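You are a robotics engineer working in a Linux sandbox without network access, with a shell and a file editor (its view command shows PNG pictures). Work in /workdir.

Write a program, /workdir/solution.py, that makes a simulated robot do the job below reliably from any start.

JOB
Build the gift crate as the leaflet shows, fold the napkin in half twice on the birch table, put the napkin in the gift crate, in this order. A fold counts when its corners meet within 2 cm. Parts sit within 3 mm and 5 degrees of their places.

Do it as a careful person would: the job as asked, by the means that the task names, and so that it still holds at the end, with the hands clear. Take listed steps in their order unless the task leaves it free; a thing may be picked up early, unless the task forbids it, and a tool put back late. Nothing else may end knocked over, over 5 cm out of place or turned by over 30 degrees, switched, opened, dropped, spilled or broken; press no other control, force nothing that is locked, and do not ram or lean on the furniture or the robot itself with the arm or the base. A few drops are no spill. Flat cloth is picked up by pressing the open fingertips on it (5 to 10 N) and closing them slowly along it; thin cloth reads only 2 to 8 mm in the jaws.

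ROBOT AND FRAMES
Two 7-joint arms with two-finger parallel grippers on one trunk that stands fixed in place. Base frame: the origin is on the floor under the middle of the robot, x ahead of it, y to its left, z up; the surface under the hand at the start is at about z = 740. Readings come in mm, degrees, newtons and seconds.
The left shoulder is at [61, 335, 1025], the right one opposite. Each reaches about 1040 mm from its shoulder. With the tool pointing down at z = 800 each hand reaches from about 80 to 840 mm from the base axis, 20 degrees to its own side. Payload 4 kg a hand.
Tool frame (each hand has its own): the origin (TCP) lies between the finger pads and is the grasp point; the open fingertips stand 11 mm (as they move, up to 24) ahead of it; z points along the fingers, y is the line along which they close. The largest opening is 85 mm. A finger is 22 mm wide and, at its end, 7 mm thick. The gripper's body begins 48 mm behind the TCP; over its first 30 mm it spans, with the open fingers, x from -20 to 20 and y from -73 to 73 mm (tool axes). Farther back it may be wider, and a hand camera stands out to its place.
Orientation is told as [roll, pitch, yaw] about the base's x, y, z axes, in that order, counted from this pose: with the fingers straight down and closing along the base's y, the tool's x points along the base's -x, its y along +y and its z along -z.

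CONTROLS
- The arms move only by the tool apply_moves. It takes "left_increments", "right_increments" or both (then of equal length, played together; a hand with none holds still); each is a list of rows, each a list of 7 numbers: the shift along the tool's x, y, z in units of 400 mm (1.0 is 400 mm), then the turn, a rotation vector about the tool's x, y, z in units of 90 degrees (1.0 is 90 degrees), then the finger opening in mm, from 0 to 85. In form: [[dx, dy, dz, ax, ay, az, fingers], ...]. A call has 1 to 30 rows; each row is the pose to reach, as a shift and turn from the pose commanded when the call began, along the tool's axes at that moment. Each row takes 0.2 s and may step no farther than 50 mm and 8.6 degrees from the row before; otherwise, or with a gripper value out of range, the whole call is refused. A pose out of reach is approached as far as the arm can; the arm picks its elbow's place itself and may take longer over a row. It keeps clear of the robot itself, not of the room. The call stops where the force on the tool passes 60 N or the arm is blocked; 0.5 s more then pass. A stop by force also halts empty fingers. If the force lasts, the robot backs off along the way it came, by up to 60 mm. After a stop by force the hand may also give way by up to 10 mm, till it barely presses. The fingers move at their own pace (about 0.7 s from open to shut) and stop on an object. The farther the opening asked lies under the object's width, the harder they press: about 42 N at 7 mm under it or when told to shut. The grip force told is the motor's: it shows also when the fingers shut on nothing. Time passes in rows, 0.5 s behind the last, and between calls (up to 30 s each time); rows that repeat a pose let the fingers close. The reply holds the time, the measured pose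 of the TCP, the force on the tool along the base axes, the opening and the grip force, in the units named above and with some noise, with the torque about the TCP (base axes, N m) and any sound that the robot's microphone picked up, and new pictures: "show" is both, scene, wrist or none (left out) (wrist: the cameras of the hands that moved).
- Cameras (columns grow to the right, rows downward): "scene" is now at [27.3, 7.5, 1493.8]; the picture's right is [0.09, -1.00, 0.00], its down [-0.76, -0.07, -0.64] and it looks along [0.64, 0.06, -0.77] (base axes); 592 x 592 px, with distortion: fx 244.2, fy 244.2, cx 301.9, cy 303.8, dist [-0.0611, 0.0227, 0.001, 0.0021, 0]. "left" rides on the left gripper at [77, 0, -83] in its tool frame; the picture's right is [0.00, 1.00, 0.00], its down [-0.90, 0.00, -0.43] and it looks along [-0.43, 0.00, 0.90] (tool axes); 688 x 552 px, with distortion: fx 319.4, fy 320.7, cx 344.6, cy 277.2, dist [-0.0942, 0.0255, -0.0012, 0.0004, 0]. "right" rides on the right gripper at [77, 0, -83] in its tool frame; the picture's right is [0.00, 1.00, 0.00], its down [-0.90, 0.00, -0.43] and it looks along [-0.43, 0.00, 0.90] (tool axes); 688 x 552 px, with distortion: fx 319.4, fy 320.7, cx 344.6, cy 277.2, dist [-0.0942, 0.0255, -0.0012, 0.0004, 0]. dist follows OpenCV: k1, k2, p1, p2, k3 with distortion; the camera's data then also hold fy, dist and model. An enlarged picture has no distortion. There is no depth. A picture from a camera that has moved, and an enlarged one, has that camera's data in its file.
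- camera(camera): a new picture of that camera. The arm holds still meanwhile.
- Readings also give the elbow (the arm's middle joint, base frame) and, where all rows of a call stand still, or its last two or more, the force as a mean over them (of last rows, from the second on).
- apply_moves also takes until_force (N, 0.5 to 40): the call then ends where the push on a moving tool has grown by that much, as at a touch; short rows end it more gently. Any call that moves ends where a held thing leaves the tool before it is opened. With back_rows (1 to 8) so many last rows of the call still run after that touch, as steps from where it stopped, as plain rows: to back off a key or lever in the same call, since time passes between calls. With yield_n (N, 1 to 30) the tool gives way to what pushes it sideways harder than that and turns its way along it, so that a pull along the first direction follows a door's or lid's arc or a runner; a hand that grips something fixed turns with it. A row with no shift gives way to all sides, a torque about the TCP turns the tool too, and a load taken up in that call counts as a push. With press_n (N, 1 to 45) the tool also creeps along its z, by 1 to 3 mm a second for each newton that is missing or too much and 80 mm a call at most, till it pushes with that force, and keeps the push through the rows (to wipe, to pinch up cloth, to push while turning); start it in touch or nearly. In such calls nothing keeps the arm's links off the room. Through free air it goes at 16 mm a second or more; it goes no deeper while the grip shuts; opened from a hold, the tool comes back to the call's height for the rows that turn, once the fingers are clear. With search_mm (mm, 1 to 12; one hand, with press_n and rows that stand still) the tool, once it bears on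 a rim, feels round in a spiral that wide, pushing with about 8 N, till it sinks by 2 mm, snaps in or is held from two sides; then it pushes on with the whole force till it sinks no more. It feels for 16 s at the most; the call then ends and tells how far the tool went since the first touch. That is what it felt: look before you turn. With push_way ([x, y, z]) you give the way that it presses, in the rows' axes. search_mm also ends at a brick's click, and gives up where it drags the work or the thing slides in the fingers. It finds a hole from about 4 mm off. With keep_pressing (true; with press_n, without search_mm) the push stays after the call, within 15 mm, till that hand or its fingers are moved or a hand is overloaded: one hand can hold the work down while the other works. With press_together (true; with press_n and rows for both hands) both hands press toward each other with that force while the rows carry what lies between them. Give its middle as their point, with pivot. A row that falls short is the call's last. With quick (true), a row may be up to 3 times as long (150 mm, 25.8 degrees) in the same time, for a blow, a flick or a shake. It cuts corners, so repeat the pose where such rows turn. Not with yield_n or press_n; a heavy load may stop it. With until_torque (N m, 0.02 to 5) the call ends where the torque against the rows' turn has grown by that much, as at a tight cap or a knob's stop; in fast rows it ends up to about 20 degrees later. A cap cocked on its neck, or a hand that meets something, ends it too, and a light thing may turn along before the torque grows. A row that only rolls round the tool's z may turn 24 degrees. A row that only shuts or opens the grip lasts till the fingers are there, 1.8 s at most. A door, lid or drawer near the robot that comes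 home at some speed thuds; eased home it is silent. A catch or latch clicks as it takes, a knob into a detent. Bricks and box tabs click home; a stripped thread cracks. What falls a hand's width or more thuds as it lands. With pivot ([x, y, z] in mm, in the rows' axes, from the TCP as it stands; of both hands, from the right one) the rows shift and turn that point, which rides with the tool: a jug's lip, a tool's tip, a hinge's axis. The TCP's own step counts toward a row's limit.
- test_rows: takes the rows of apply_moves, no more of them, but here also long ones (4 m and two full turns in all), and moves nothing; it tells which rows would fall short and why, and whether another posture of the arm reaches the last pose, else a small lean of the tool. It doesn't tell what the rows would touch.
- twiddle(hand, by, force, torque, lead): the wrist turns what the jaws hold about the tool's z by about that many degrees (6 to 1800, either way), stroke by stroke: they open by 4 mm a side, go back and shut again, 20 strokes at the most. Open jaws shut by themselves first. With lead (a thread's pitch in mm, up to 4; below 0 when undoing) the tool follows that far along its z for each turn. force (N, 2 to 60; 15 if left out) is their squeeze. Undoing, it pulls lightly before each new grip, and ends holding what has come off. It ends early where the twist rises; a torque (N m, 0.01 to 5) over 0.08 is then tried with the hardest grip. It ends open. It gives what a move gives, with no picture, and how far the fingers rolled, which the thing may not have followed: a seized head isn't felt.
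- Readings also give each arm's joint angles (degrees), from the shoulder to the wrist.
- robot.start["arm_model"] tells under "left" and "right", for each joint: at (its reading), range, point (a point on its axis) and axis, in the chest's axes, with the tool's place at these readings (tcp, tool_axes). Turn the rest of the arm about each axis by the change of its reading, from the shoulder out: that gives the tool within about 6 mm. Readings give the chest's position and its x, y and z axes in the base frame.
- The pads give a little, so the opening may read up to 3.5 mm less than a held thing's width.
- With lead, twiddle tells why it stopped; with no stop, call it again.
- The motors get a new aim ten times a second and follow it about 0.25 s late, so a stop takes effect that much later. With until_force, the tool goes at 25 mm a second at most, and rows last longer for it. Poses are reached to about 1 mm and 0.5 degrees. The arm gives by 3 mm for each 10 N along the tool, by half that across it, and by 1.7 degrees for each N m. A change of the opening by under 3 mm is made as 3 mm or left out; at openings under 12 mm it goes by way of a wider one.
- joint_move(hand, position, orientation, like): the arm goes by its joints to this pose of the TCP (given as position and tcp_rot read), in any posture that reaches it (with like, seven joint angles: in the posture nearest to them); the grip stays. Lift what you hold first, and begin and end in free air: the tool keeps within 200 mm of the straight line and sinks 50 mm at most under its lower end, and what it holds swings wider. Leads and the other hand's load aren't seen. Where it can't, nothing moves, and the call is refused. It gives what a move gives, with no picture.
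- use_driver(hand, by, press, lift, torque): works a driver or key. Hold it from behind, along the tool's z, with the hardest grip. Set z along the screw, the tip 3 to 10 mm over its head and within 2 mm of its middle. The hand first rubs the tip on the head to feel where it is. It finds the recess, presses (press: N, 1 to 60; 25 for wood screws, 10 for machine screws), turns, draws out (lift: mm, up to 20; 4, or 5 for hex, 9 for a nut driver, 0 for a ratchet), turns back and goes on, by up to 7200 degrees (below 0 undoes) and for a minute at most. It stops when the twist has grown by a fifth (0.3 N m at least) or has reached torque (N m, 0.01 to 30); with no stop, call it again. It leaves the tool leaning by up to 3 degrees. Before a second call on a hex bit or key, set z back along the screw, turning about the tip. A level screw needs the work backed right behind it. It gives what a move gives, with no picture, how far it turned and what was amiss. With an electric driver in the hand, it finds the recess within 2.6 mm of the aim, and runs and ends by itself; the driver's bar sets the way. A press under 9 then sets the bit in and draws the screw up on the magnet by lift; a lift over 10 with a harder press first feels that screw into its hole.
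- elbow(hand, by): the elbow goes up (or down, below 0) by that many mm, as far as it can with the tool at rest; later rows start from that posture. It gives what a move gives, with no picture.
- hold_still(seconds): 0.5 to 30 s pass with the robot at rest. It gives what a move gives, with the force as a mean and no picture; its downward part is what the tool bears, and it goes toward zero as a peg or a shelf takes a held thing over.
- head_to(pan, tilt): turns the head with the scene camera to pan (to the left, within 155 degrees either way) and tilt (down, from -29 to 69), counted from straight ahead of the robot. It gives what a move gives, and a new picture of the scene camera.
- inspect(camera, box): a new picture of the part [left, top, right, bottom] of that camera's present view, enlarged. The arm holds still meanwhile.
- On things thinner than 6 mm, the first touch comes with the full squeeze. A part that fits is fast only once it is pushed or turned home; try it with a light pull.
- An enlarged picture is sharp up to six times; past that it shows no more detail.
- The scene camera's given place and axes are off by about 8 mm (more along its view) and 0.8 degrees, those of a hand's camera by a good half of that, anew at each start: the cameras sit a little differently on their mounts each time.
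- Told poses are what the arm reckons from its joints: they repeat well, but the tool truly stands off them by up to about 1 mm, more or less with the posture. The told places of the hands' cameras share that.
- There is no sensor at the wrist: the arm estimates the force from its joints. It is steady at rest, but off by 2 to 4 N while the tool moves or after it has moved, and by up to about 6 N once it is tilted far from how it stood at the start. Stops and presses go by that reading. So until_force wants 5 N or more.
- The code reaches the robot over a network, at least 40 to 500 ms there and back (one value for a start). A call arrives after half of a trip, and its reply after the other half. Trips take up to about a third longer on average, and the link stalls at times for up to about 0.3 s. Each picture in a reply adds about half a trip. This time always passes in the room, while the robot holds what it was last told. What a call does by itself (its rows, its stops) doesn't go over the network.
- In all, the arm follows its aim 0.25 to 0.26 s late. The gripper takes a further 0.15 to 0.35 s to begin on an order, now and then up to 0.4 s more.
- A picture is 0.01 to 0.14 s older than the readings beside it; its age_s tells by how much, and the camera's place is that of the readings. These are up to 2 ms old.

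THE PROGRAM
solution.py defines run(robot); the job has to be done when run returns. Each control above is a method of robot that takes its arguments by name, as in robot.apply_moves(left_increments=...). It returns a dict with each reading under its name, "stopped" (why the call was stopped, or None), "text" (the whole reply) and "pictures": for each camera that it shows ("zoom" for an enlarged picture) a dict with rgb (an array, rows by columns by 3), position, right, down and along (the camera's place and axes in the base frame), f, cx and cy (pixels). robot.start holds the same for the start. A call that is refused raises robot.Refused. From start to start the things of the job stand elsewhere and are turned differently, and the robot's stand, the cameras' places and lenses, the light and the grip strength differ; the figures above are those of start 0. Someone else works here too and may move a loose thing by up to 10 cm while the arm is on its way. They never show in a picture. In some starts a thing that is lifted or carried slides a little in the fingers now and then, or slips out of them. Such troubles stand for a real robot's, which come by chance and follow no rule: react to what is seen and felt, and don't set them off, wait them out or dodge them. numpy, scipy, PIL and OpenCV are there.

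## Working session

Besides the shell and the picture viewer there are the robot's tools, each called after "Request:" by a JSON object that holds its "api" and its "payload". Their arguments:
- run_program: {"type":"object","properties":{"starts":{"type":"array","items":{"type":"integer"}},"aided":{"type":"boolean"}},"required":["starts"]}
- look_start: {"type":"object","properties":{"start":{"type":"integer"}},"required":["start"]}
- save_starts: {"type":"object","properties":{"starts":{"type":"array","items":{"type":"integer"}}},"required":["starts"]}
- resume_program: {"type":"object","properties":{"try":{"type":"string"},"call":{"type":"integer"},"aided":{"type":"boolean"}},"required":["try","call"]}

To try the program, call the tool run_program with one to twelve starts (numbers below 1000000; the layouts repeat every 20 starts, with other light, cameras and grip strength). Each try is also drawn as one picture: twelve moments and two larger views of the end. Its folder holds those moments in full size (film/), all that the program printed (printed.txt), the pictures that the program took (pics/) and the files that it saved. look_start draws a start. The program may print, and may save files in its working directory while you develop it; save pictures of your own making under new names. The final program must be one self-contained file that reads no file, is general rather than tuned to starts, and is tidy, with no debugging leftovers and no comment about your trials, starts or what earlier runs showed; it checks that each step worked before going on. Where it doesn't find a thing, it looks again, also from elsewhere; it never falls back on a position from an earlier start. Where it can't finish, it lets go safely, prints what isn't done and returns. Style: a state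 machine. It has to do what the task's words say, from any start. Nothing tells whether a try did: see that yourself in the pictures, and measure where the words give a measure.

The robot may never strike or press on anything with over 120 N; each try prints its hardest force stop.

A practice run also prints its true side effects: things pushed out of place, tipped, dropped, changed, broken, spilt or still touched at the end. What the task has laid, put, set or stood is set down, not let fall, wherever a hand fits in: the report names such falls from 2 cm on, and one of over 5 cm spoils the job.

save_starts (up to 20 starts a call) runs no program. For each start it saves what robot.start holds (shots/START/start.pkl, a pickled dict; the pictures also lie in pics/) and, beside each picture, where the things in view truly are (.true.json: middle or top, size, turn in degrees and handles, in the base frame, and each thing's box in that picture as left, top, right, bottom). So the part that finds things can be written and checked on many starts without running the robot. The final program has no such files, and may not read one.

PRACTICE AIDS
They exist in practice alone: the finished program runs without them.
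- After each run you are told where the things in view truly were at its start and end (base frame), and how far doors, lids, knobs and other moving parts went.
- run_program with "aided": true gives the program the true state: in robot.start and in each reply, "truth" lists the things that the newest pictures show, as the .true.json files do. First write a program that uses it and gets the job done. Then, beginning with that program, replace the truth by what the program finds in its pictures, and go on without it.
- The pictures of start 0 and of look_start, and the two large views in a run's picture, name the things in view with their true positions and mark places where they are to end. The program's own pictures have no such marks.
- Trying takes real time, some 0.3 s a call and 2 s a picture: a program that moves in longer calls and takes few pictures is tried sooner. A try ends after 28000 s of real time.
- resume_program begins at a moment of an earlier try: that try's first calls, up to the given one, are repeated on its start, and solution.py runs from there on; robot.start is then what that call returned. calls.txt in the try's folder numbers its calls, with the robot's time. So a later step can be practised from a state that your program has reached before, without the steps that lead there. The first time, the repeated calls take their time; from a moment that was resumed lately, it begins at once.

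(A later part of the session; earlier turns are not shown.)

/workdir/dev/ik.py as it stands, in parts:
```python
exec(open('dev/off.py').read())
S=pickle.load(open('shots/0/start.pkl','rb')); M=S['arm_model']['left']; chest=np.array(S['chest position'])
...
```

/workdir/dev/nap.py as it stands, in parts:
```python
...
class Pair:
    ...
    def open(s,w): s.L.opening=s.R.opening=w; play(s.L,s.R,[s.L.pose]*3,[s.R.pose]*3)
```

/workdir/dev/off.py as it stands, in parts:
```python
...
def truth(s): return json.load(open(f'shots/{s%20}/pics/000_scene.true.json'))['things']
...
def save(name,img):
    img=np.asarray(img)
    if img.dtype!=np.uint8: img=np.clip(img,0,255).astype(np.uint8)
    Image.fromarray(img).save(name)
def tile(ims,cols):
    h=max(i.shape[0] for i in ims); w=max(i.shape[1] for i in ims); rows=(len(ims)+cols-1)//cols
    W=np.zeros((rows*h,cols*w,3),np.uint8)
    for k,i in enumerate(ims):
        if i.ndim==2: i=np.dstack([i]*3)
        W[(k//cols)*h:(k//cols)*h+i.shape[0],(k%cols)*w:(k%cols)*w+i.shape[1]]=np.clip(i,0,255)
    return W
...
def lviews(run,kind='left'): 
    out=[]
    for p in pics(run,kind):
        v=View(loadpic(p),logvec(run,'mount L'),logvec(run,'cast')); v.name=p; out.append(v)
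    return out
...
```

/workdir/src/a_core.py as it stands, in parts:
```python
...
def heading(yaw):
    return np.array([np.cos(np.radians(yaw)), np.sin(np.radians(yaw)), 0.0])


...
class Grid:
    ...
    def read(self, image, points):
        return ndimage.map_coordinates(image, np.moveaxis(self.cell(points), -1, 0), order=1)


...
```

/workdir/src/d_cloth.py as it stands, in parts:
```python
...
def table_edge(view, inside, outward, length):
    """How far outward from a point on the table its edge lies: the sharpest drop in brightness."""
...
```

View /workdir/v/a.png

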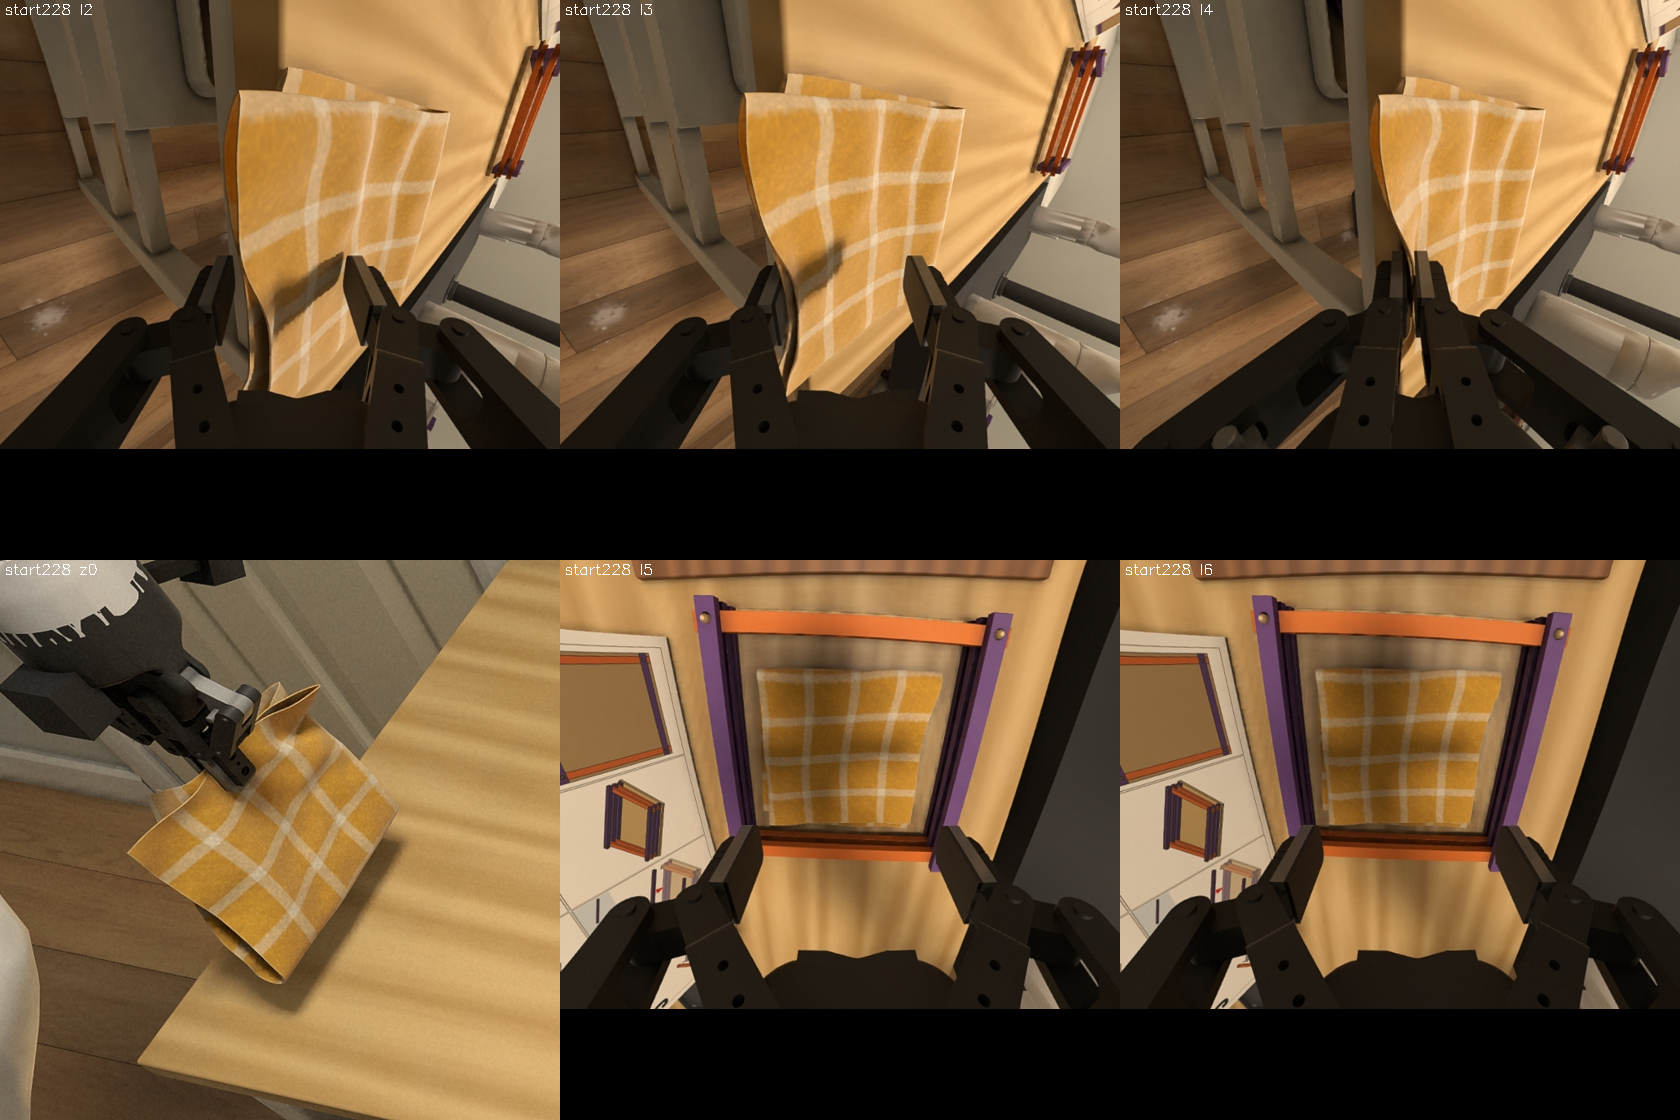

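```bash
cd /workdir; rm -f v/a.png; python3 - <<'F'
exec(open('dev/off.py').read())
ims=[]
for s in range(20):
    im=np.array(Image.open(f'shots/{s}/pics/000_scene.png').convert('RGB'))[60:500,0:330].copy(); cv2.putText(im,str(s),(4,20),0,0.7,(255,0,0),2); ims.append(cv2.resize(im,None,fx=0.62,fy=0.62,interpolation=cv2.INTER_AREA))
save('v/a.png',tile(ims,10))
print([t for t in truth(8) if 'table' in t['name']])
v=lviews('133_start228')[1]
for x in (235,470,520): print(table_edge(v,np.array([x,640,740.]),heading(90),100)+640)
print(table_edge(v,np.array([260,480,740.]),heading(180),100))
F
grep -h "^edges" runs/122*/log.txt runs/113*/log.txt | awk '{printf "%.0f/%.1f ",$2,$3}'
```

```text
[{'name': 'birch table', 'top': [498.0, 100.0, 740.0], 'size': [1170.0, 580.0], 'yaw': -90.0}]
686.0
689.0
689.0
56.0
253/639.1 251/689.6 204/541.0 203/583.7 305/537.4 253/640.2 203/689.2 202/590.3 203/689.7 201/690.2 203/588.1 202/588.9 204/587.8 202/539.5 205/539.5 203/689.6 254/538.2 202/538.3 253/539.8 
```

View /workdir/v/a.png

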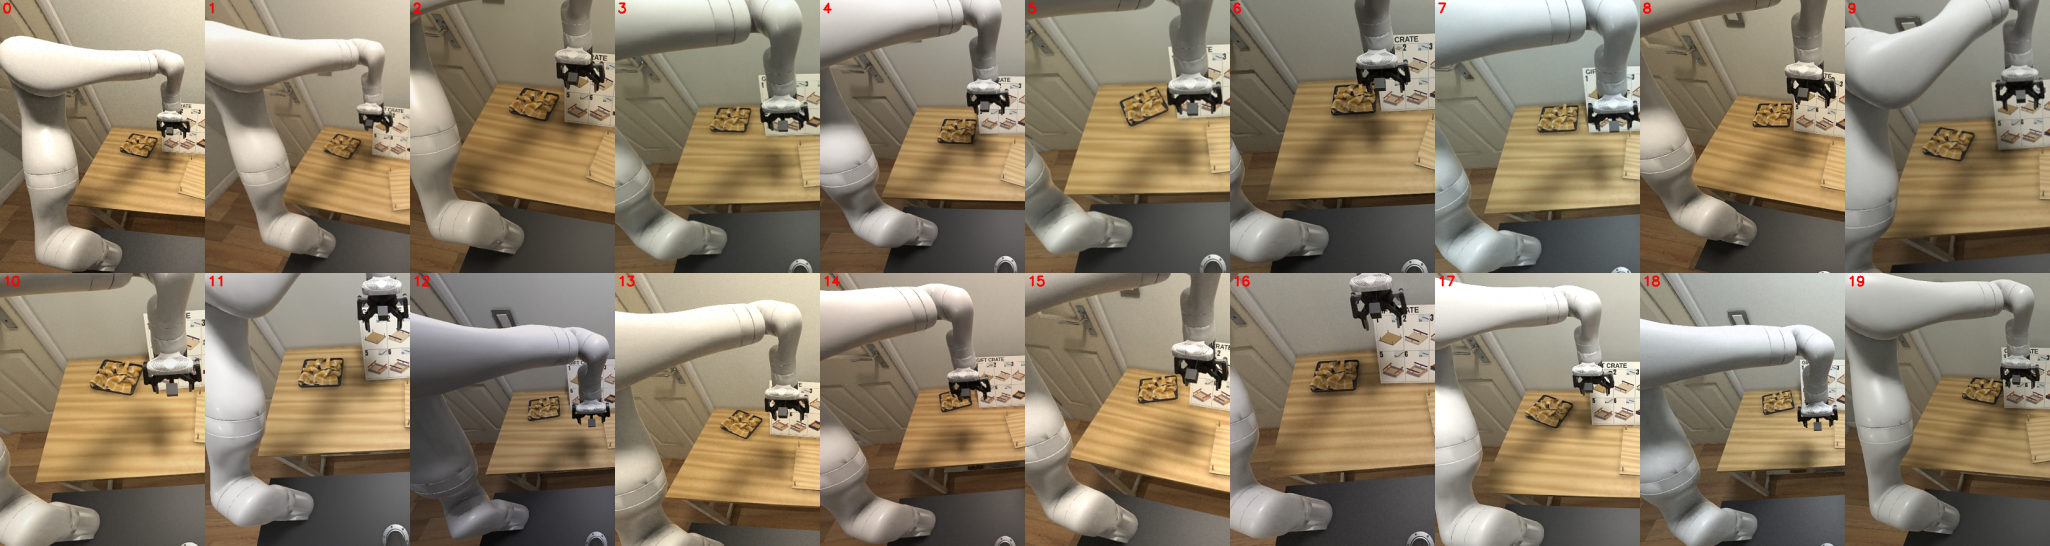

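```bash
cd /workdir && wc -l src/*.py && cat src/g_fold.py
```

```text
  366 src/a_core.py
  268 src/b_slats.py
  221 src/c_crate.py
  150 src/d_cloth.py
  395 src/f_build.py
  446 src/g_fold.py
  123 src/z_run.py
 1969 total


# ---------------------------------------------------------------- folding the napkin

LEAST_PINCH = 1.2       # the jaws read at least this much with cloth between them
SPREAD_SIDE = 284.0     # the square to whose corners the fingertips draw the napkin

PINCH_OPENING, PINCH_PRESS = 33.0, 7.0
GRIP_BACK, HALF_INSET, SHORT, NEARER, Q_BACK, QUARTER_INSET, END = 86, 30, 32, 7, 76, 43, 43
SKEW = (1, 4.5)
LAY = ((110, 170), (70, 140), (38, 105), (0, 62), (-31, 30), (-43, 8))
STRETCH, PINCH_INSET, BRUSH, BY_STRIPE = 15, 17, 0, True
PATS = [(1, 8)]
FOUR_LAYERS = (2.65, 6.0)
HALF_PRESS, QUARTER_PRESS = (2, 7), (3, 7)


def gap_between(first, second):
    """The least room between two hands at these poses."""
    a, b = (position + HAND_BALLS[:, :3] @ axes.T for position, axes in (first, second))
    return float((np.linalg.norm(a[:, None] - b, axis=-1) - HAND_BALLS[:, 3] - HAND_BALLS[:, 3:]).min())


class Carry:
    """Both hands with cloth between their fingertips.

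    A stop is their middle, then the yaw of the line from the right one to the left, and their span.
    """

    def __init__(self, left, right):
        self.hands = (left, right)
        self.stop = np.hstack([(left.tip + right.tip) / 2, yaw_of(left.tip - right.tip), dist(left.tip[:2], right.tip[:2])])
        self.own_axes = [turn(UP, -self.yaw) @ hand.axes for hand in self.hands]

    @property
    def middle(self):
        return self.stop[:3]

    @property
    def yaw(self):
        return self.stop[3]

    @property
    def span(self):
        return self.stop[4]

    def poses(self, stop):
        yaw, span = stop[3:]
        return [hand.within_reach(stop[:3] + heading(yaw) * hand.sign * span / 2, turn(UP, yaw) @ axes)
                for hand, axes in zip(self.hands, self.own_axes)]

    def go(self, *stops, step=12.0):
        """Through the stops; what a stop leaves out stays as it was."""
        poses = []
        for middle, *rest in stops:
            stop = np.array([*middle, *rest, *self.stop[3 + len(rest):]])
            count = int(max(dist(stop[:3], self.middle) / 45, abs(stop[3] - self.yaw) / 10)) + 1
            poses += [self.poses(between) for between in np.linspace(self.stop, stop, count + 1)[1:]]
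            self.stop = stop
        go_together(self.hands, poses, step)
        dbg('carried', self.stop.round(), [h.width for h in self.hands], [h.reply[h.side + '_ft_force'][1] for h in self.hands], tc(self.hands[0].robot) if self.stop[2] > 800 else '')
        if min(hand.width for hand in self.hands) < LEAST_PINCH / 2:
            raise Interrupted("the napkin has left the fingers")


class Folder:
    """The states that fold the napkin and lay it in the crate. Each returns the state that follows."""

    def __init__(self, work):
        self.work, self.left, self.right = work, work.left, work.right
        self.hands = (self.left, self.right)
        self.near_edge = self.left_edge = None      # the table's
        self.lane = self.fold_lane = None           # the y at which the napkin is spread, and laid once folded
        self.tray = self.bundle = self.carry = None
        self.half = self.left_end = self.quarter = self.off_middle = None

    # -- seeing

    def over_table(self, x, y, height):
        return np.array([x, y, self.work.table_z + height])

    def from_edge(self, ahead, y, height):
        return self.over_table(self.near_edge + ahead, y, height)

    def travel(self, hand, pose, opening=None):
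        self.work.travel(hand, pose, self.work.table_z + CARRY_HEIGHT, opening)

    def park_right(self):
        self.travel(self.right, (self.over_table(400, self.work.crate.middle[1] - 330, 320), tool_axes(-90)), 60)

    def look_at(self, point, yaw, distance):
        self.travel(self.left, self.left.within_reach(point, tool_axes(yaw), distance), 85)
        return self.left.look()

    def cloth_in(self, view, height=2.0):
        work = self.work
        grid = Grid((self.near_edge - 30, work.crate.middle[1]), (self.near_edge + 600, self.left_edge + 30),
                    work.table_z + height, 1.0)
        return Cloth(view, grid, ~work.crate.covers(grid.points) & (work.stand.gap_to(grid.points) > 0))

    def survey(self, point, distance, height=2.0):
        """The napkin as the left hand sees it from above a place."""
        self.park_right()
        cloth = self.cloth_in(self.look_at(point - [0, 30, 0], 90, distance), height)
        dbg('cam', cloth.view.picture['position'])
        dbg('survey', round(cloth.area), cloth.count, cloth.fields.shape[:2], cloth.middle.round(), round(cloth.yaw), round(cloth.size(cloth.ahead)), round(cloth.size(cloth.aside)), tl())
        return cloth

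    # -- handling

    def on_table(self, hand, point, yaw, opening):
        """The pose with both open fingertips on the table; the hand leans if the arm needs it."""
        for lean in sorted(range(-30, 31, 2), key=abs):
            axes = tool_axes(yaw, lean)
            pose = (at_height(point, self.work.table_z) - axes[:, 2] * fingertip_reach(opening), axes)
            if hand.reaches(*pose):
                return pose
        raise Trouble("the napkin is out of reach")

    def hover(self, poses, opening):
        """Brings the hands over their poses, each from its own side."""
        room = max(0.0, 300 - (poses[0][0][1] - poses[1][0][1])) / 2
        dbg('hands gap', gap_between(*poses))
        for hand, (position, axes) in zip(self.hands, poses):
            beside = at_height(position, self.work.table_z + CARRY_HEIGHT) + [0, hand.sign * room, 0]
            self.travel(hand, hand.within_reach(beside, axes, 0), opening)
        go_together(self.hands, [[raised(pose, 60) for pose in poses]], 25)

    def touch_down(self, poses, height):
        go_together(self.hands, [[raised(pose, height) for pose in poses]], 20)
        for hand, pose in zip(self.hands, poses):
            hand.settle(*raised(pose, height))
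            hand.feel(*raised(pose, -8), 5)

    def pinch(self, cloth, points):
        """Presses the open fingertips on the cloth and shuts them along it in stages. Tells whether both hold it."""
        yaw = yaw_of(points[0] - points[1])
        dbg('pinch at', np.round(points, 1)[:, :2].tolist())
        poses = [self.on_table(hand, point, yaw + own, PINCH_OPENING)
                 for hand, point, own in zip(self.hands, points, (0, -180))]
        self.hover(poses, PINCH_OPENING)
        if not cloth.still_shows_in(self.left.look()):
            self.withdraw()
            return False
        self.touch_down(poses, 14)
        widths = [*np.linspace(PINCH_OPENING, 20, 6), 20, 20, 20, *np.linspace(20, 12, 6)[1:], *[12] * 4, *[0] * 5]
        rows = [[0.0] * 6 + [float(width)] for width in widths]
        reply = self.work.robot.apply_moves(left_increments=rows, right_increments=rows, press_n=PINCH_PRESS)
        for hand in self.hands:
            hand.note(reply)
            hand.opening = 0.0
        dbg('pinch', [h.width for h in self.hands], tc(self.work.robot))
        self.carry = Carry(*self.hands)
        if min(hand.width for hand in self.hands) < LEAST_PINCH:
            self.let_go()
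            return False
        return True

    def shove_up(self, cloth, edge, outward, yaw, inset, thickness, press, widths_ok):
        """With one fingertip on the cloth, the other shoves its edge up against it. Tells whether four layers are held.

        The hand rolls as the fingers near each other, so that the outer one keeps to the table.
        """
        left, opening = self.left, inset + 10.0
        level = self.on_table(left, edge, nearest_turn(yaw_of(outward) + 90, yaw, 180), opening)[1]
        inner = at_height(edge - outward * inset, self.work.table_z + thickness)

        def pose_at(width):
            roll = turn(np.cross(UP, outward), np.degrees(np.arcsin(thickness / (width + 7))))
            return inner + roll @ (outward * width / 2 - level[:, 2] * fingertip_reach(width)), roll @ level

        start = pose_at(opening)
        self.travel(left, raised(start, 60), opening)
        if not cloth.still_shows_in(left.look()):
            return False
        left.go(raised(start, 18), step=15)
        left.settle(*raised(start, 18))
        left.feel(*raised(start, -8), 5)
        widths = [opening, *np.linspace(opening, 12, int((opening - 12) / 3.2) + 1), *[12] * 3, *[0] * 5]
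        rows = []
        for reached, left.opening in zip(widths, widths[1:]):
            position, axes = pose_at(max(reached, 12))
            rows.append(left.row((position + left.position - start[0], axes)))
        left.note(self.work.robot.apply_moves(left_increments=rows, press_n=press))
        dbg('plough', left.width, left.tip.round(1), tc(self.work.robot))
        if widths_ok[0] < left.width < widths_ok[1]:
            return True
        left.grip(36)
        left.go(raised(left.pose, 40), step=12)
        along = np.cross(UP, outward)
        self.pat([at_height(edge - outward * 9 + along * k, self.work.table_z) for k in (45, 25, -35, -55)],
                 nearest_turn(yaw_of(outward), 135, 180))
        dbg('plough undone', tc(self.work.robot))
        return False

    def pat(self, points, yaw):
        """Presses the open fingertips down at these points; the arm's give makes about 12 N of it."""
        left = self.left
        poses = [left.within_reach(point, tool_axes(yaw), fingertip_reach(PINCH_OPENING)) for point in points]
        self.work.travel(left, raised(poses[0], 32), min(left.position[2], poses[0][0][2] + 90), PINCH_OPENING)
        for pose in poses:
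            left.go(raised(pose, 32))
            left.command([raised(pose, height) for height in (20, 10, 4, *[-1.5] * 5, 8, 20, 32)])

    def withdraw(self):
        """Both hands up, then apart."""
        up = [hand.tip + UP * max(0.0, self.work.table_z + 95 - hand.tip[2]) for hand in self.hands]
        room = np.array([0, max(0.0, 260 - (up[0][1] - up[1][1])) / 2, 0])
        go_together(self.hands, [[hand.within_reach(tip + room * hand.sign * share, hand.axes)
                                  for hand, tip in zip(self.hands, up)] for share in (0, 1)], 20)

    def let_go(self, brush=UP):
        for hand in self.hands:
            hand.opening = 36.0
        command_all({hand: [hand.pose] * 3 for hand in self.hands})
        go_together(self.hands, [[(hand.position + brush, hand.axes) for hand in self.hands]], 6)
        self.withdraw()

    def draw_apart(self, starts, ends):
        """Presses the shut fingertips on two points of the cloth and slides them to others."""
        axes = [tool_axes(150), tool_axes(-90)]
        starts, ends = ([hand.within_reach(at_height(point, self.work.table_z), own)
                         for hand, point, own in zip(self.hands, points, axes)] for points in (starts, ends))
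        if gap_between(*starts) < 0:
            raise Trouble("the corners lie too close together")
        self.hover(starts, 0)
        self.touch_down(starts, 28)
        ways = [hand.way(start, end) for hand, start, end in zip(self.hands, starts, ends)]
        count = int(max(max(dist(start[0], end[0]) / 12, angle / 5)
                        for start, end, (_, angle) in zip(starts, ends, ways))) + 1
        for shares in np.array_split(np.linspace(0, 1, count + 1)[1:], count // 26 + 1):
            if command_all({hand: [raised(pose_at(share), hand.tip[2] - self.work.table_z) for share in shares]
                            for hand, (pose_at, _) in zip(self.hands, ways)}, press_n=5):
                raise Interrupted(self.left.stopped)
        dbg('dragged', [h.tip.round() for h in self.hands])
        self.withdraw()

    def spread_corners(self):
        """The corners of the square to which the napkin is drawn, clear of the tray: two near, two far."""
        far = np.array([self.from_edge(318, self.lane + hand.sign * SPREAD_SIDE / 2, 0) for hand in self.hands])
        while self.tray.gap_to(np.linspace(*far, 30)).min() < 24:
            far[:, 0] -= 1
        return far - [SPREAD_SIDE, 0, 0], far

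    # -- states: out of the tray

    def get_to_know(self):
        """Sets the left camera right by the crate's pegs, and finds the table's edges."""
        work, left = self.work, self.left
        mark(work.robot, 'built')
        self.park_right()
        left.take_posture(self.over_table(430, 300, 320), 90)
        inside = self.over_table(420, work.crate.middle[1] + 370, 0)
        view = self.look_at(inside, 90, 360)
        view.cast = left.cast = colour_cast(view, inside)
        dbg('cast', left.cast)
        views = [self.look_at(work.crate.middle + UP * PEG_HEIGHT, yaw, distance)
                 for yaw, distance in ((20, 330), (0, 140), (90, 230), (180, 130), (225, 310))]
        mount, stray = calibrate_on_pegs(views, work.crate)
        dbg('mount L', mount, stray)
        if stray > 1.2:
            left.take_posture(self.over_table(430, 400, 320), 90)
            work.locate_crate(self.right, len(LEAFLET), -90)
            return self.get_to_know
        left.mount = mount
        view.set_mount(mount)
        self.near_edge = inside[0] - table_edge(view, inside, heading(180), 245)
        inside = self.from_edge(170, inside[1] + 200, 0)
        self.left_edge = inside[1] + table_edge(view, inside, heading(90), 230)
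        crate_end = work.crate.pegs()[:, 1].max() + 20
        self.lane = max(crate_end + 215, min(self.left_edge - 285, 335))
        self.fold_lane = max(crate_end + 205, 230)
        dbg('edges', self.near_edge, self.left_edge, self.lane)
        self.bundle = self.cloth_in(view, 25).middle
        return self.draw_out

    def draw_out(self):
        """Takes the bundle by a crest of its near edge and draws it out of the tray, toward the robot."""
        left = self.left
        view = self.look_at(at_height(self.bundle, self.work.table_z + TRAY_HEIGHT), 180, 200)
        cloth = self.cloth_in(view, 22)
        self.tray, fit = find_tray(view, at_height(cloth.middle, self.work.table_z + TRAY_HEIGHT), 25)
        ahead, aside = heading(self.tray.yaw), heading(self.tray.yaw + 90)
        dbg('tray', self.tray.middle, self.tray.yaw, fit, 'cloth', (cloth.middle - self.tray.middle) @ turn(UP, self.tray.yaw), cloth.yaw - self.tray.yaw, cloth.area)
        crest = self.tray.middle - ahead * 68 + aside * 14
        axes = tool_axes(self.tray.yaw + 180)
        pose = left.within_reach(at_height(crest, self.work.table_z + 20), axes)
        self.travel(left, raised(pose, 70), 50)
        left.go(pose, step=12)
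        left.opening = 0.0
        left.note(self.work.robot.apply_moves(left_increments=[[0.0] * 6 + [float(w)] for w in (42, 34, 26, 18, 0, 0, 0)]))
        dbg('snatch', left.width)
        tips = [self.over_table(*crest[:2], 45), self.over_table(*(crest - ahead * 70)[:2], 35),
                self.from_edge(40, self.lane, 25), self.from_edge(40, self.lane, 5)]
        left.go(*(left.within_reach(tip, axes) for tip in tips), step=15)
        left.grip(40)
        left.go(left.within_reach(left.tip + UP * 90, axes), step=18)
        return self.spread_near

    def spread_near(self):
        """Draws the two near corners apart; where room is short, they go over the table's edge."""
        cloth = self.survey(self.from_edge(180, self.lane + 30, 0), 330)
        ends = self.spread_corners()[0]
        overhang = max(0.0, self.near_edge + 22 - ends[0, 0])
        self.draw_apart([cloth.farthest(yaw, 15, cloth.farthest(yaw, 15)[0] + overhang) for yaw in (125, 235)],
                        ends + [overhang, 0, 0])
        return self.spread_far

    def spread_far(self):
        """Draws the two far corners apart and away, which also rolls out what is tucked under at the near ones."""
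        cloth = self.survey(self.from_edge(180, self.lane + 30, 0), 330)
        self.draw_apart([cloth.farthest(yaw, 15) for yaw in (45, -45)], self.spread_corners()[1])
        return self.pinch_middle

    # -- states: the folds

    def pinch_middle(self):
        """Pinches the open napkin at both ends of its middle line."""
        cloth = self.survey(self.from_edge(170, self.lane, 0), 300)
        mark(self.work.robot, 'flat')
        rows, columns = cloth.fields.shape[:2]
        hangs_over = cloth.border(cloth.middle, -cloth.ahead)[0] < self.near_edge + 12
        if columns != 8 or not 8 - hangs_over <= rows <= 8 or cloth.count < 46:
            return self.spread_near
        on_stripe = cloth.fields[-5:-3].mean(0)
        on_stripe = on_stripe[np.isfinite(on_stripe[:, 0])]
        if len(on_stripe) < 6:
            return self.spread_near
        to_hem = -cloth.ahead if hangs_over else cloth.to_hem(cloth.ahead)
        hem_beside, points = cloth.to_hem(cloth.aside), []
        for rough, outward, nearer in zip(on_stripe[[-1, 0]], (cloth.aside, -cloth.aside), SKEW):
            middle = cloth.stripe(cloth.border(rough, outward) - outward * FIELD / 2, cloth.ahead)
            middle = middle + to_hem * STRIPE / 2 - cloth.ahead * nearer
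            points.append(cloth.border(middle, outward) - outward * (PINCH_INSET - STRIPE * (hem_beside @ outward > 0)))
        return self.lay_half if self.pinch(cloth, points) else self.pinch_middle

    def lay_half(self):
        """Lifts the napkin, so that it hangs in halves, and draws it over the table's edge onto the top."""
        carry = self.carry
        carry.go((carry.middle + UP * 20, carry.yaw, min(309 + STRETCH - 2 * PINCH_INSET, carry.span + STRETCH)), (carry.middle + UP * 50,))
        carry.go((carry.middle + UP * 135,))
        carry.go((self.from_edge(-15, self.fold_lane, 185), 90), step=18)
        carry.go(*((self.from_edge(ahead, self.fold_lane, height),)
                   for ahead, height in ((-15, 60), (25, 25), (120, 14), (262, 6))))
        self.let_go(np.array([BRUSH, 0, 4]))
        dbg('FOLDED 1')
        return self.pinch_half

    def pinch_half(self):
        """Takes both layers of the half at the middle of its right end."""
        cloth = self.survey(self.from_edge(190, self.fold_lane, 0), 260, 3)
        mark(self.work.robot, 'half')
        if cloth.fields.shape[1] != 8 or cloth.count < 27:
            raise Trouble("the half is untidy")
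        ahead, aside = cloth.ahead, cloth.aside
        ends = []
        for outward in (aside, -aside):
            crease = cloth.border(cloth.middle + outward * 120, ahead)
            on_stripe = cloth.stripe(crease - ahead * 72, ahead)
            ends.append(cloth.border(on_stripe - ahead * (GRIP_BACK - 73) if BY_STRIPE else crease - ahead * GRIP_BACK, outward, 8))
            dbg('top length', (crease - cloth.stripe(crease - ahead * 75, ahead)) @ ahead)
        ends[0] = ends[0] + aside * STRIPE * (cloth.to_hem(aside) @ aside > 0)
        recess = (cloth.stripe(ends[1] + aside * 39 - ahead * 12, aside) - ends[1]) @ aside - FIELD - STRIPE / 2
        dbg('ends', ends, 'recess', round(recess, 1))
        recess = float(np.clip(recess, 0, 7))
        self.half, self.left_end = cloth, ends[0] - aside * recess / 2
        held = self.shove_up(cloth, ends[1], -aside, 180, HALF_INSET + recess, *HALF_PRESS, FOUR_LAYERS)
        return self.lay_quarter if held else self.pinch_half

    def lay_quarter(self):
        """Carries the right end over to the left one, lets go, and strokes out the strip that was pinched."""
        left, ahead, aside = self.left, self.half.ahead, self.half.aside
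        start, axes = left.tip, left.axes
        end = self.left_end - aside * SHORT - ahead * NEARER
        arc = [left.within_reach(at_height(start + (end - start) * share, self.work.table_z + height), axes)
               for share, height in ((0.04, 30), (0.25, 90), (0.5, 130), (0.6, 122), (0.8, 75), (0.93, 35), (1, 20))]
        left.go(*arc, step=12)
        dbg('over', left.width, tc(self.work.robot))
        left.grip(36)
        left.go(*(left.within_reach(left.tip + aside * out + UP * up, left.axes)
                  for out, up in ((20, 3), (35, 20), (35, 50))), step=10)
        dbg('QUARTER', tc(self.work.robot))
        return self.smooth_quarter

    def smooth_quarter(self):
        """Pats down the edge that the fingers have bent up, and sets the second crease."""
        cloth = self.survey(self.left_end - self.half.aside * 45, 200, 5)
        ahead, aside = cloth.ahead, cloth.aside
        for way, inset in PATS:
            edge = cloth.border(cloth.middle, aside * way, 50) - aside * way * inset
            self.pat([at_height(edge + ahead * along, self.work.table_z) for along in (45, 25, -35, -55)], cloth.yaw + 90)
            dbg('patted', way, tc(self.work.robot))
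        return self.pinch_quarter

    # -- states: into the crate

    def pinch_quarter(self):
        """Takes all layers of the quarter at the second crease, which is stiff enough to keep it flat in the air."""
        cloth = self.survey(self.left_end - self.half.aside * 45, 200, 5)
        mark(self.work.robot, 'quarter')
        ahead, aside = cloth.ahead, cloth.aside
        corner = cloth.border(cloth.middle - aside * 45, ahead)
        edge = cloth.border(corner - ahead * Q_BACK, -aside, 10)
        self.quarter, self.off_middle = cloth, (edge - cloth.middle) @ ahead
        held = self.shove_up(cloth, edge, -aside, 180, QUARTER_INSET, *QUARTER_PRESS, (2.65, 14))
        return self.lay_in_crate if held else self.pinch_quarter

    def lay_in_crate(self):
        """Draws the hanging quarter over the crate's left wall and sets it down on the floor."""
        work, left, aside = self.work, self.left, self.quarter.aside

        def over_crate(beside, height, roll=0):
            yaw = nearest_turn(work.crate.yaw, 0, 90)
            tip = work.crate.middle + heading(yaw) * self.off_middle + heading(yaw + 90) * beside + UP * height
            return left.within_reach(tip, turn(heading(yaw), -roll) @ tool_axes(yaw + 180))

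        left.go(*(left.within_reach(left.tip + aside * back + UP * up, left.axes)
                  for back, up in ((8, 30), (70, 115), (100, 175))), step=13)
        dbg('hang', left.width, tc(work.robot))
        left.go(over_crate(160, 175), step=20)
        seen, fit = find_crate(left.look(), Grid(work.crate.middle - 260, work.crate.middle + 260, work.crate.middle[2], 2.5),
                               len(LEAFLET), work.crate.yaw)
        dbg('refind', seen.middle - work.crate.middle, seen.yaw - work.crate.yaw, fit)
        if fit > 0.5 and dist(seen.middle, work.crate.middle) > 12:
            work.crate = seen
            left.go(over_crate(160, 175), step=20)
        left.go(*(over_crate(*stop) for stop in LAY), step=12)
        dbg('down', left.width, tc(work.robot))
        left.grip(36)
        left.go(raised(left.pose, 80), step=15)
        dbg('IN', tc(work.robot), work.crate.middle, work.crate.yaw)
        return self.check_crate

    def check_crate(self):
        crate = self.work.crate
        dbg('cam', self.look_at(crate.middle, 90, 200).picture['position'])
        dbg('END', tl())
        corner = crate.middle + heading(nearest_turn(crate.yaw, 0, 90) + 135) * 100
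        view = self.look_at(corner, 135, 60)
        self.left.look_closer(view, np.array([corner - [40, 40, 0], corner + [40, 40, 0]]), 0)
        return None

    def recover(self):
        dbg(st(self.left)); dbg(st(self.right))
        for h in self.hands: dbg('int',[l for l in h.reply['text'].split('\n') if 'row' in l]); h.look()
        raise Trouble("stopped")
```

```bash
cd /workdir && cat dev/lib57.py; cat dev/e66* ; cat src/z_run.py
```

```text
P=dict(over=28,roll=55,gap=5,from_corner=76,press=4,bias=4.5,end=58,lean=15,lay=((-105,170),(-68,138),(-30,100),(10,62),(44,28)),brush=6,rel=20,pat=True,h=9)
def slide(f,robot,cloth):
    L=f.left; ahead,aside=cloth.ahead,cloth.aside; edge_y=f.left_edge-P['bias']
    rim=cloth.border(cloth.middle,aside,40); spot=at_height(rim-aside*55,f.work.table_z+3)
    start=L.within_reach(spot,tool_axes(cloth.yaw+90),fingertip_reach(70))
    end=L.within_reach(np.array([min(spot[0],f.near_edge+140),edge_y+P['over']-55,spot[2]]),tool_axes(90),fingertip_reach(70))
    f.travel(L,raised(start,60),70); L.go(raised(start,16),step=15); L.feel(*raised(start,-8),5)
    dz=L.position[2]-start[0][2]
    L.command(L.path([raised(end,dz)],max(8,dist(start[0],end[0])/28)),press_n=P['press'])
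    L.go(raised(L.pose,70),step=12); dbg('slid',L.tip.round(),tc(robot))
def faces(f,robot):
    L=f.left; w=f.work; edge_y=f.left_edge-P['bias']
    f.left_edge+=40; cloth=f.survey(f.from_edge(140,edge_y-50,0),200,4); f.left_edge-=40
    corner=cloth.border(cloth.middle+cloth.aside*30,-cloth.ahead,20); x=corner[0]+P['from_corner']
    dbg('overhang',cloth.border(cloth.middle,cloth.aside,40)[1]-edge_y,corner)
    ax=turn([1,0,0],-P['roll'])@tool_axes(180); n=ax[:,1]*np.sign(ax[1,1]); O=np.array([x,edge_y,w.table_z])
    def low(y,z,wd): return O+[0,y,z]-n*wd/2-ax[:,2]*fingertip_reach(wd),ax
    g=P['gap']
    f.travel(L,L.within_reach(O+[0,0,130],tool_axes(180)),56)
    L.go(low(38,25,56),step=20); L.go(low(38,-32,56),low(g+1,-32,56),step=10); dbg('under',st(L)); L.look()
    L.go(low(g+1,-4,56),step=5); L.look()
    rows=[]
    for wd in (48,40,32,24,16,12,0,0,0):
        L.opening=wd; rows.append(L.row(low(g+1+max(wd,4)*0.0,0,max(wd,4))))
    L.note(robot.apply_moves(left_increments=rows)); dbg('plough',L.width,L.tip-O,L.reply['left_ft_force'],tc(robot)); L.look()
    off=x-cloth.middle[0]; t=L.tip
    L.go(*(L.within_reach(t+[0,-b,u],turn([1,0,0],-r)@tool_axes(180)) for b,u,r in ((4,25,P['roll']),(45,100,30),(100,185,0))),step=13)
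    dbg('hang',L.width,tc(robot)); spy(robot,L.tip-UP*60,70)
    yaw=nearest_turn(w.crate.yaw,0,90)
    def over(b,h,r=0): return L.within_reach(w.crate.middle+heading(yaw)*off+heading(yaw+90)*b+UP*h,turn(heading(yaw),-r)@tool_axes(yaw+180))
    L.go(over(160,195),over(P['lay'][0][0],195),step=20); dbg('hang',L.width,tc(robot))
    L.go(*(over(*s,P['lean']*k/4) for k,s in enumerate(P['lay'])),over(P['end'],P['h'],P['lean']),step=12); dbg('down',L.width,st(L),tc(robot))
    L.grip(P['rel']); L.go(over(P['end']+P['brush'],P['h']+10,P['lean']),over(P['end']+P['brush'],90,P['lean']),step=8)
    f.look_at(w.crate.middle,90,160); dbg('IN',tl())
    if P['pat']:
        f.pat([w.crate.middle+heading(yaw)*a+heading(yaw+90)*(P['end']+8) for a in (25,-45)],yaw+90); f.look_at(w.crate.middle,90,160); dbg('END',tl())
@resumed
def run(w,f,robot):
    P.update(V); dbg('VAR',V)
    C=corners(robot); cloth=f.survey(at_height(C.mean(0)+[75,-45,0],740),200,5)
    slide(f,robot,cloth); faces(f,robot)


# ---------------------------------------------------------------- the job

class Work:
    """The hands, and what is known of the table and the things on it."""

    def __init__(self, robot):
        self.robot = robot
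        self.left, self.right = Hand(robot, "left"), Hand(robot, "right")
        self.table_z = 740.0
        self.stand = self.crate = None
        self.built = len(LEAFLET)
        self.progress = "nothing is built"
        self.visits = collections.Counter()

    def note_progress(self, text):
        self.progress = text
        self.visits.clear()
        dbg('==', text, self.right.reply['time_s'])

    def travel(self, hand, pose, lowest, opening=None, balls=HAND_BALLS):
        """To a pose, no lower than given on the way. Goes round the leaflet, and makes wide turns in the open."""
        start, end = ((at_height(p, max(p[2], lowest)), axes) for p, axes in (hand.pose, pose))
        spin = abs(hand.wrist_yaw(end[1]) - hand.wrist_yaw(start[1]))
        stops = [start, end]
        if dist(start[0][:2], end[0][:2]) < 5 and hand.position[2] > pose[0][2] and dist(start[1], end[1]) < 0.1:
            stops = []
        elif self.stand:
            if spin > 60 and min(dist(p[:2], hand.shoulder[:2]) for p in (start[0], end[0])) < 320:
                open_spot = self.stand.in_front(np.array([450.0, end[0][1], max(start[0][2], end[0][2])]))
                stops = [start, (open_spot, start[1]), (open_spot, end[1]), end]
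            gaps = [self.stand.gap_to_hand(*way, balls) for way in [start] + hand.path(stops, 15)]
            if min(gaps) < min(20, gaps[0] - 2, gaps[-1] - 2):
                stops[1:1] = [(self.stand.in_front(start[0]), start[1])]
                stops[-1:-1] = [(self.stand.in_front(end[0]), end[1])]
        hand.go(*stops, pose, opening=opening)

    def measure_crate(self, hand, view, guess, built, reach, pegs=(0, 1, 2, 3)):
        """Takes the crate's pose from its pegs, enlarging them if they are faint. Tells whether they showed."""
        crate, fits = fit_crate([view], guess, built, reach, pegs)
        dbg('crate', crate.middle, round(crate.yaw, 2), fits)
        if np.median(fits) < 0.3 or (len(pegs) == 2 and fits.min() < 0.3):
            zooms = [hand.look_closer(view, np.array([foot, foot + UP * PEG_HEIGHT]), 60)
                     for foot in guess.pegs()[list(pegs)]]
            crate, fits = fit_crate(zooms, guess, built, reach, pegs)
            dbg('crate zoom', crate.middle, round(crate.yaw, 2), fits)
            if np.sort(fits)[len(pegs) // 4] < 0.22:
                return False
        self.crate = crate
        return True

    def locate_crate(self, hand, built, about_yaw, views=()):
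        """Measures the crate from above; where it is not as last seen, looks for it. Returns the last picture."""
        stations = itertools.chain(views, STATIONS[1:] + STATIONS[:1])
        guess, reach = self.crate, 4
        while True:
            if guess:
                yaw = nearest_turn(guess.yaw, about_yaw, 90)
                self.travel(hand, (guess.middle + UP * 180, tool_axes(yaw)), self.table_z + CARRY_HEIGHT,
                            min(hand.opening, SLAT_OPENING))
                view = hand.look()
                if self.measure_crate(hand, view, guess, built, reach):
                    return view
            view = next(stations, None)
            if view is None:
                raise Trouble("the crate was not found")
            if not isinstance(view, View):
                self.travel(hand, (np.array(view) + UP * self.table_z, tool_axes(-90)), self.table_z + CARRY_HEIGHT)
                view = hand.look()
            grid = Grid((200, -500), (720, 280), self.table_z + BASE_HEIGHT, 2.5)
            guess, fit = find_crate(view, grid, built, self.crate.yaw if self.crate else 0.0)
            dbg('find crate', guess.middle, guess.yaw, fit)
            guess, reach = (guess if fit > 0.25 else None), 10

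    def reset_arm(self, hand):
        """Lifts a hand clear of everything, and brings its arm into the working posture on its own side."""
        height = self.table_z + 320
        for z in np.arange(hand.position[2], height, 60.0) + 60:
            hand.command(hand.path([hand.passable(at_height(hand.position, min(z, height)), hand.axes)], 20)[:30])
        hand.take_posture(np.array([440, 380 * hand.sign, height]), 90 * hand.sign)

    def make_ready(self):
        """Brings the left hand out of the way and the right arm into its working posture."""
        self.left.rise(1060)
        self.left.go((np.array([400, 420, 1080.0]), tool_axes(40)))
        self.reset_arm(self.right)
        return Builder(self, Folder(self).get_to_know).get_to_know

    def recover(self):
        return self.make_ready

    def let_go_safely(self):
        """Sets down what the hands hold, opens them and lifts them."""
        holding = [hand for hand in (self.left, self.right) if hand.opening == 0 and hand.width > LEAST_PINCH]
        for hand in holding * 3:
            if not hand.stopped:
                hand.feel(hand.position - UP * np.clip(hand.tip[2] - self.table_z - 4, 0, 120), hand.axes)
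        for hand in holding:
            hand.grip(SLAT_OPENING)
        for hand in (self.left, self.right):
            hand.command(hand.path([raised(hand.pose, max(0.0, self.table_z + 130 - hand.position[2]))], 20))


def run(robot):
    work = Work(robot)
    state = work.make_ready
    try:
        while state:
            work.visits[state.__name__] += 1
            if work.visits[state.__name__] > 8:
                raise Trouble(f"{state.__name__} keeps failing")
            try:
                dbg('-', state.__name__)
                state = state()
            except (Interrupted, robot.Refused) as why:
                dbg('INTERRUPTED', why, st(work.right))
                state = state.__self__.recover
        print("The crate is built and the folded napkin lies in it.")
    except Trouble as trouble:
        dbg('TROUBLE', trouble)
        work.let_go_safely()
        print(f"Not finished: {trouble}; {work.progress}.")
```

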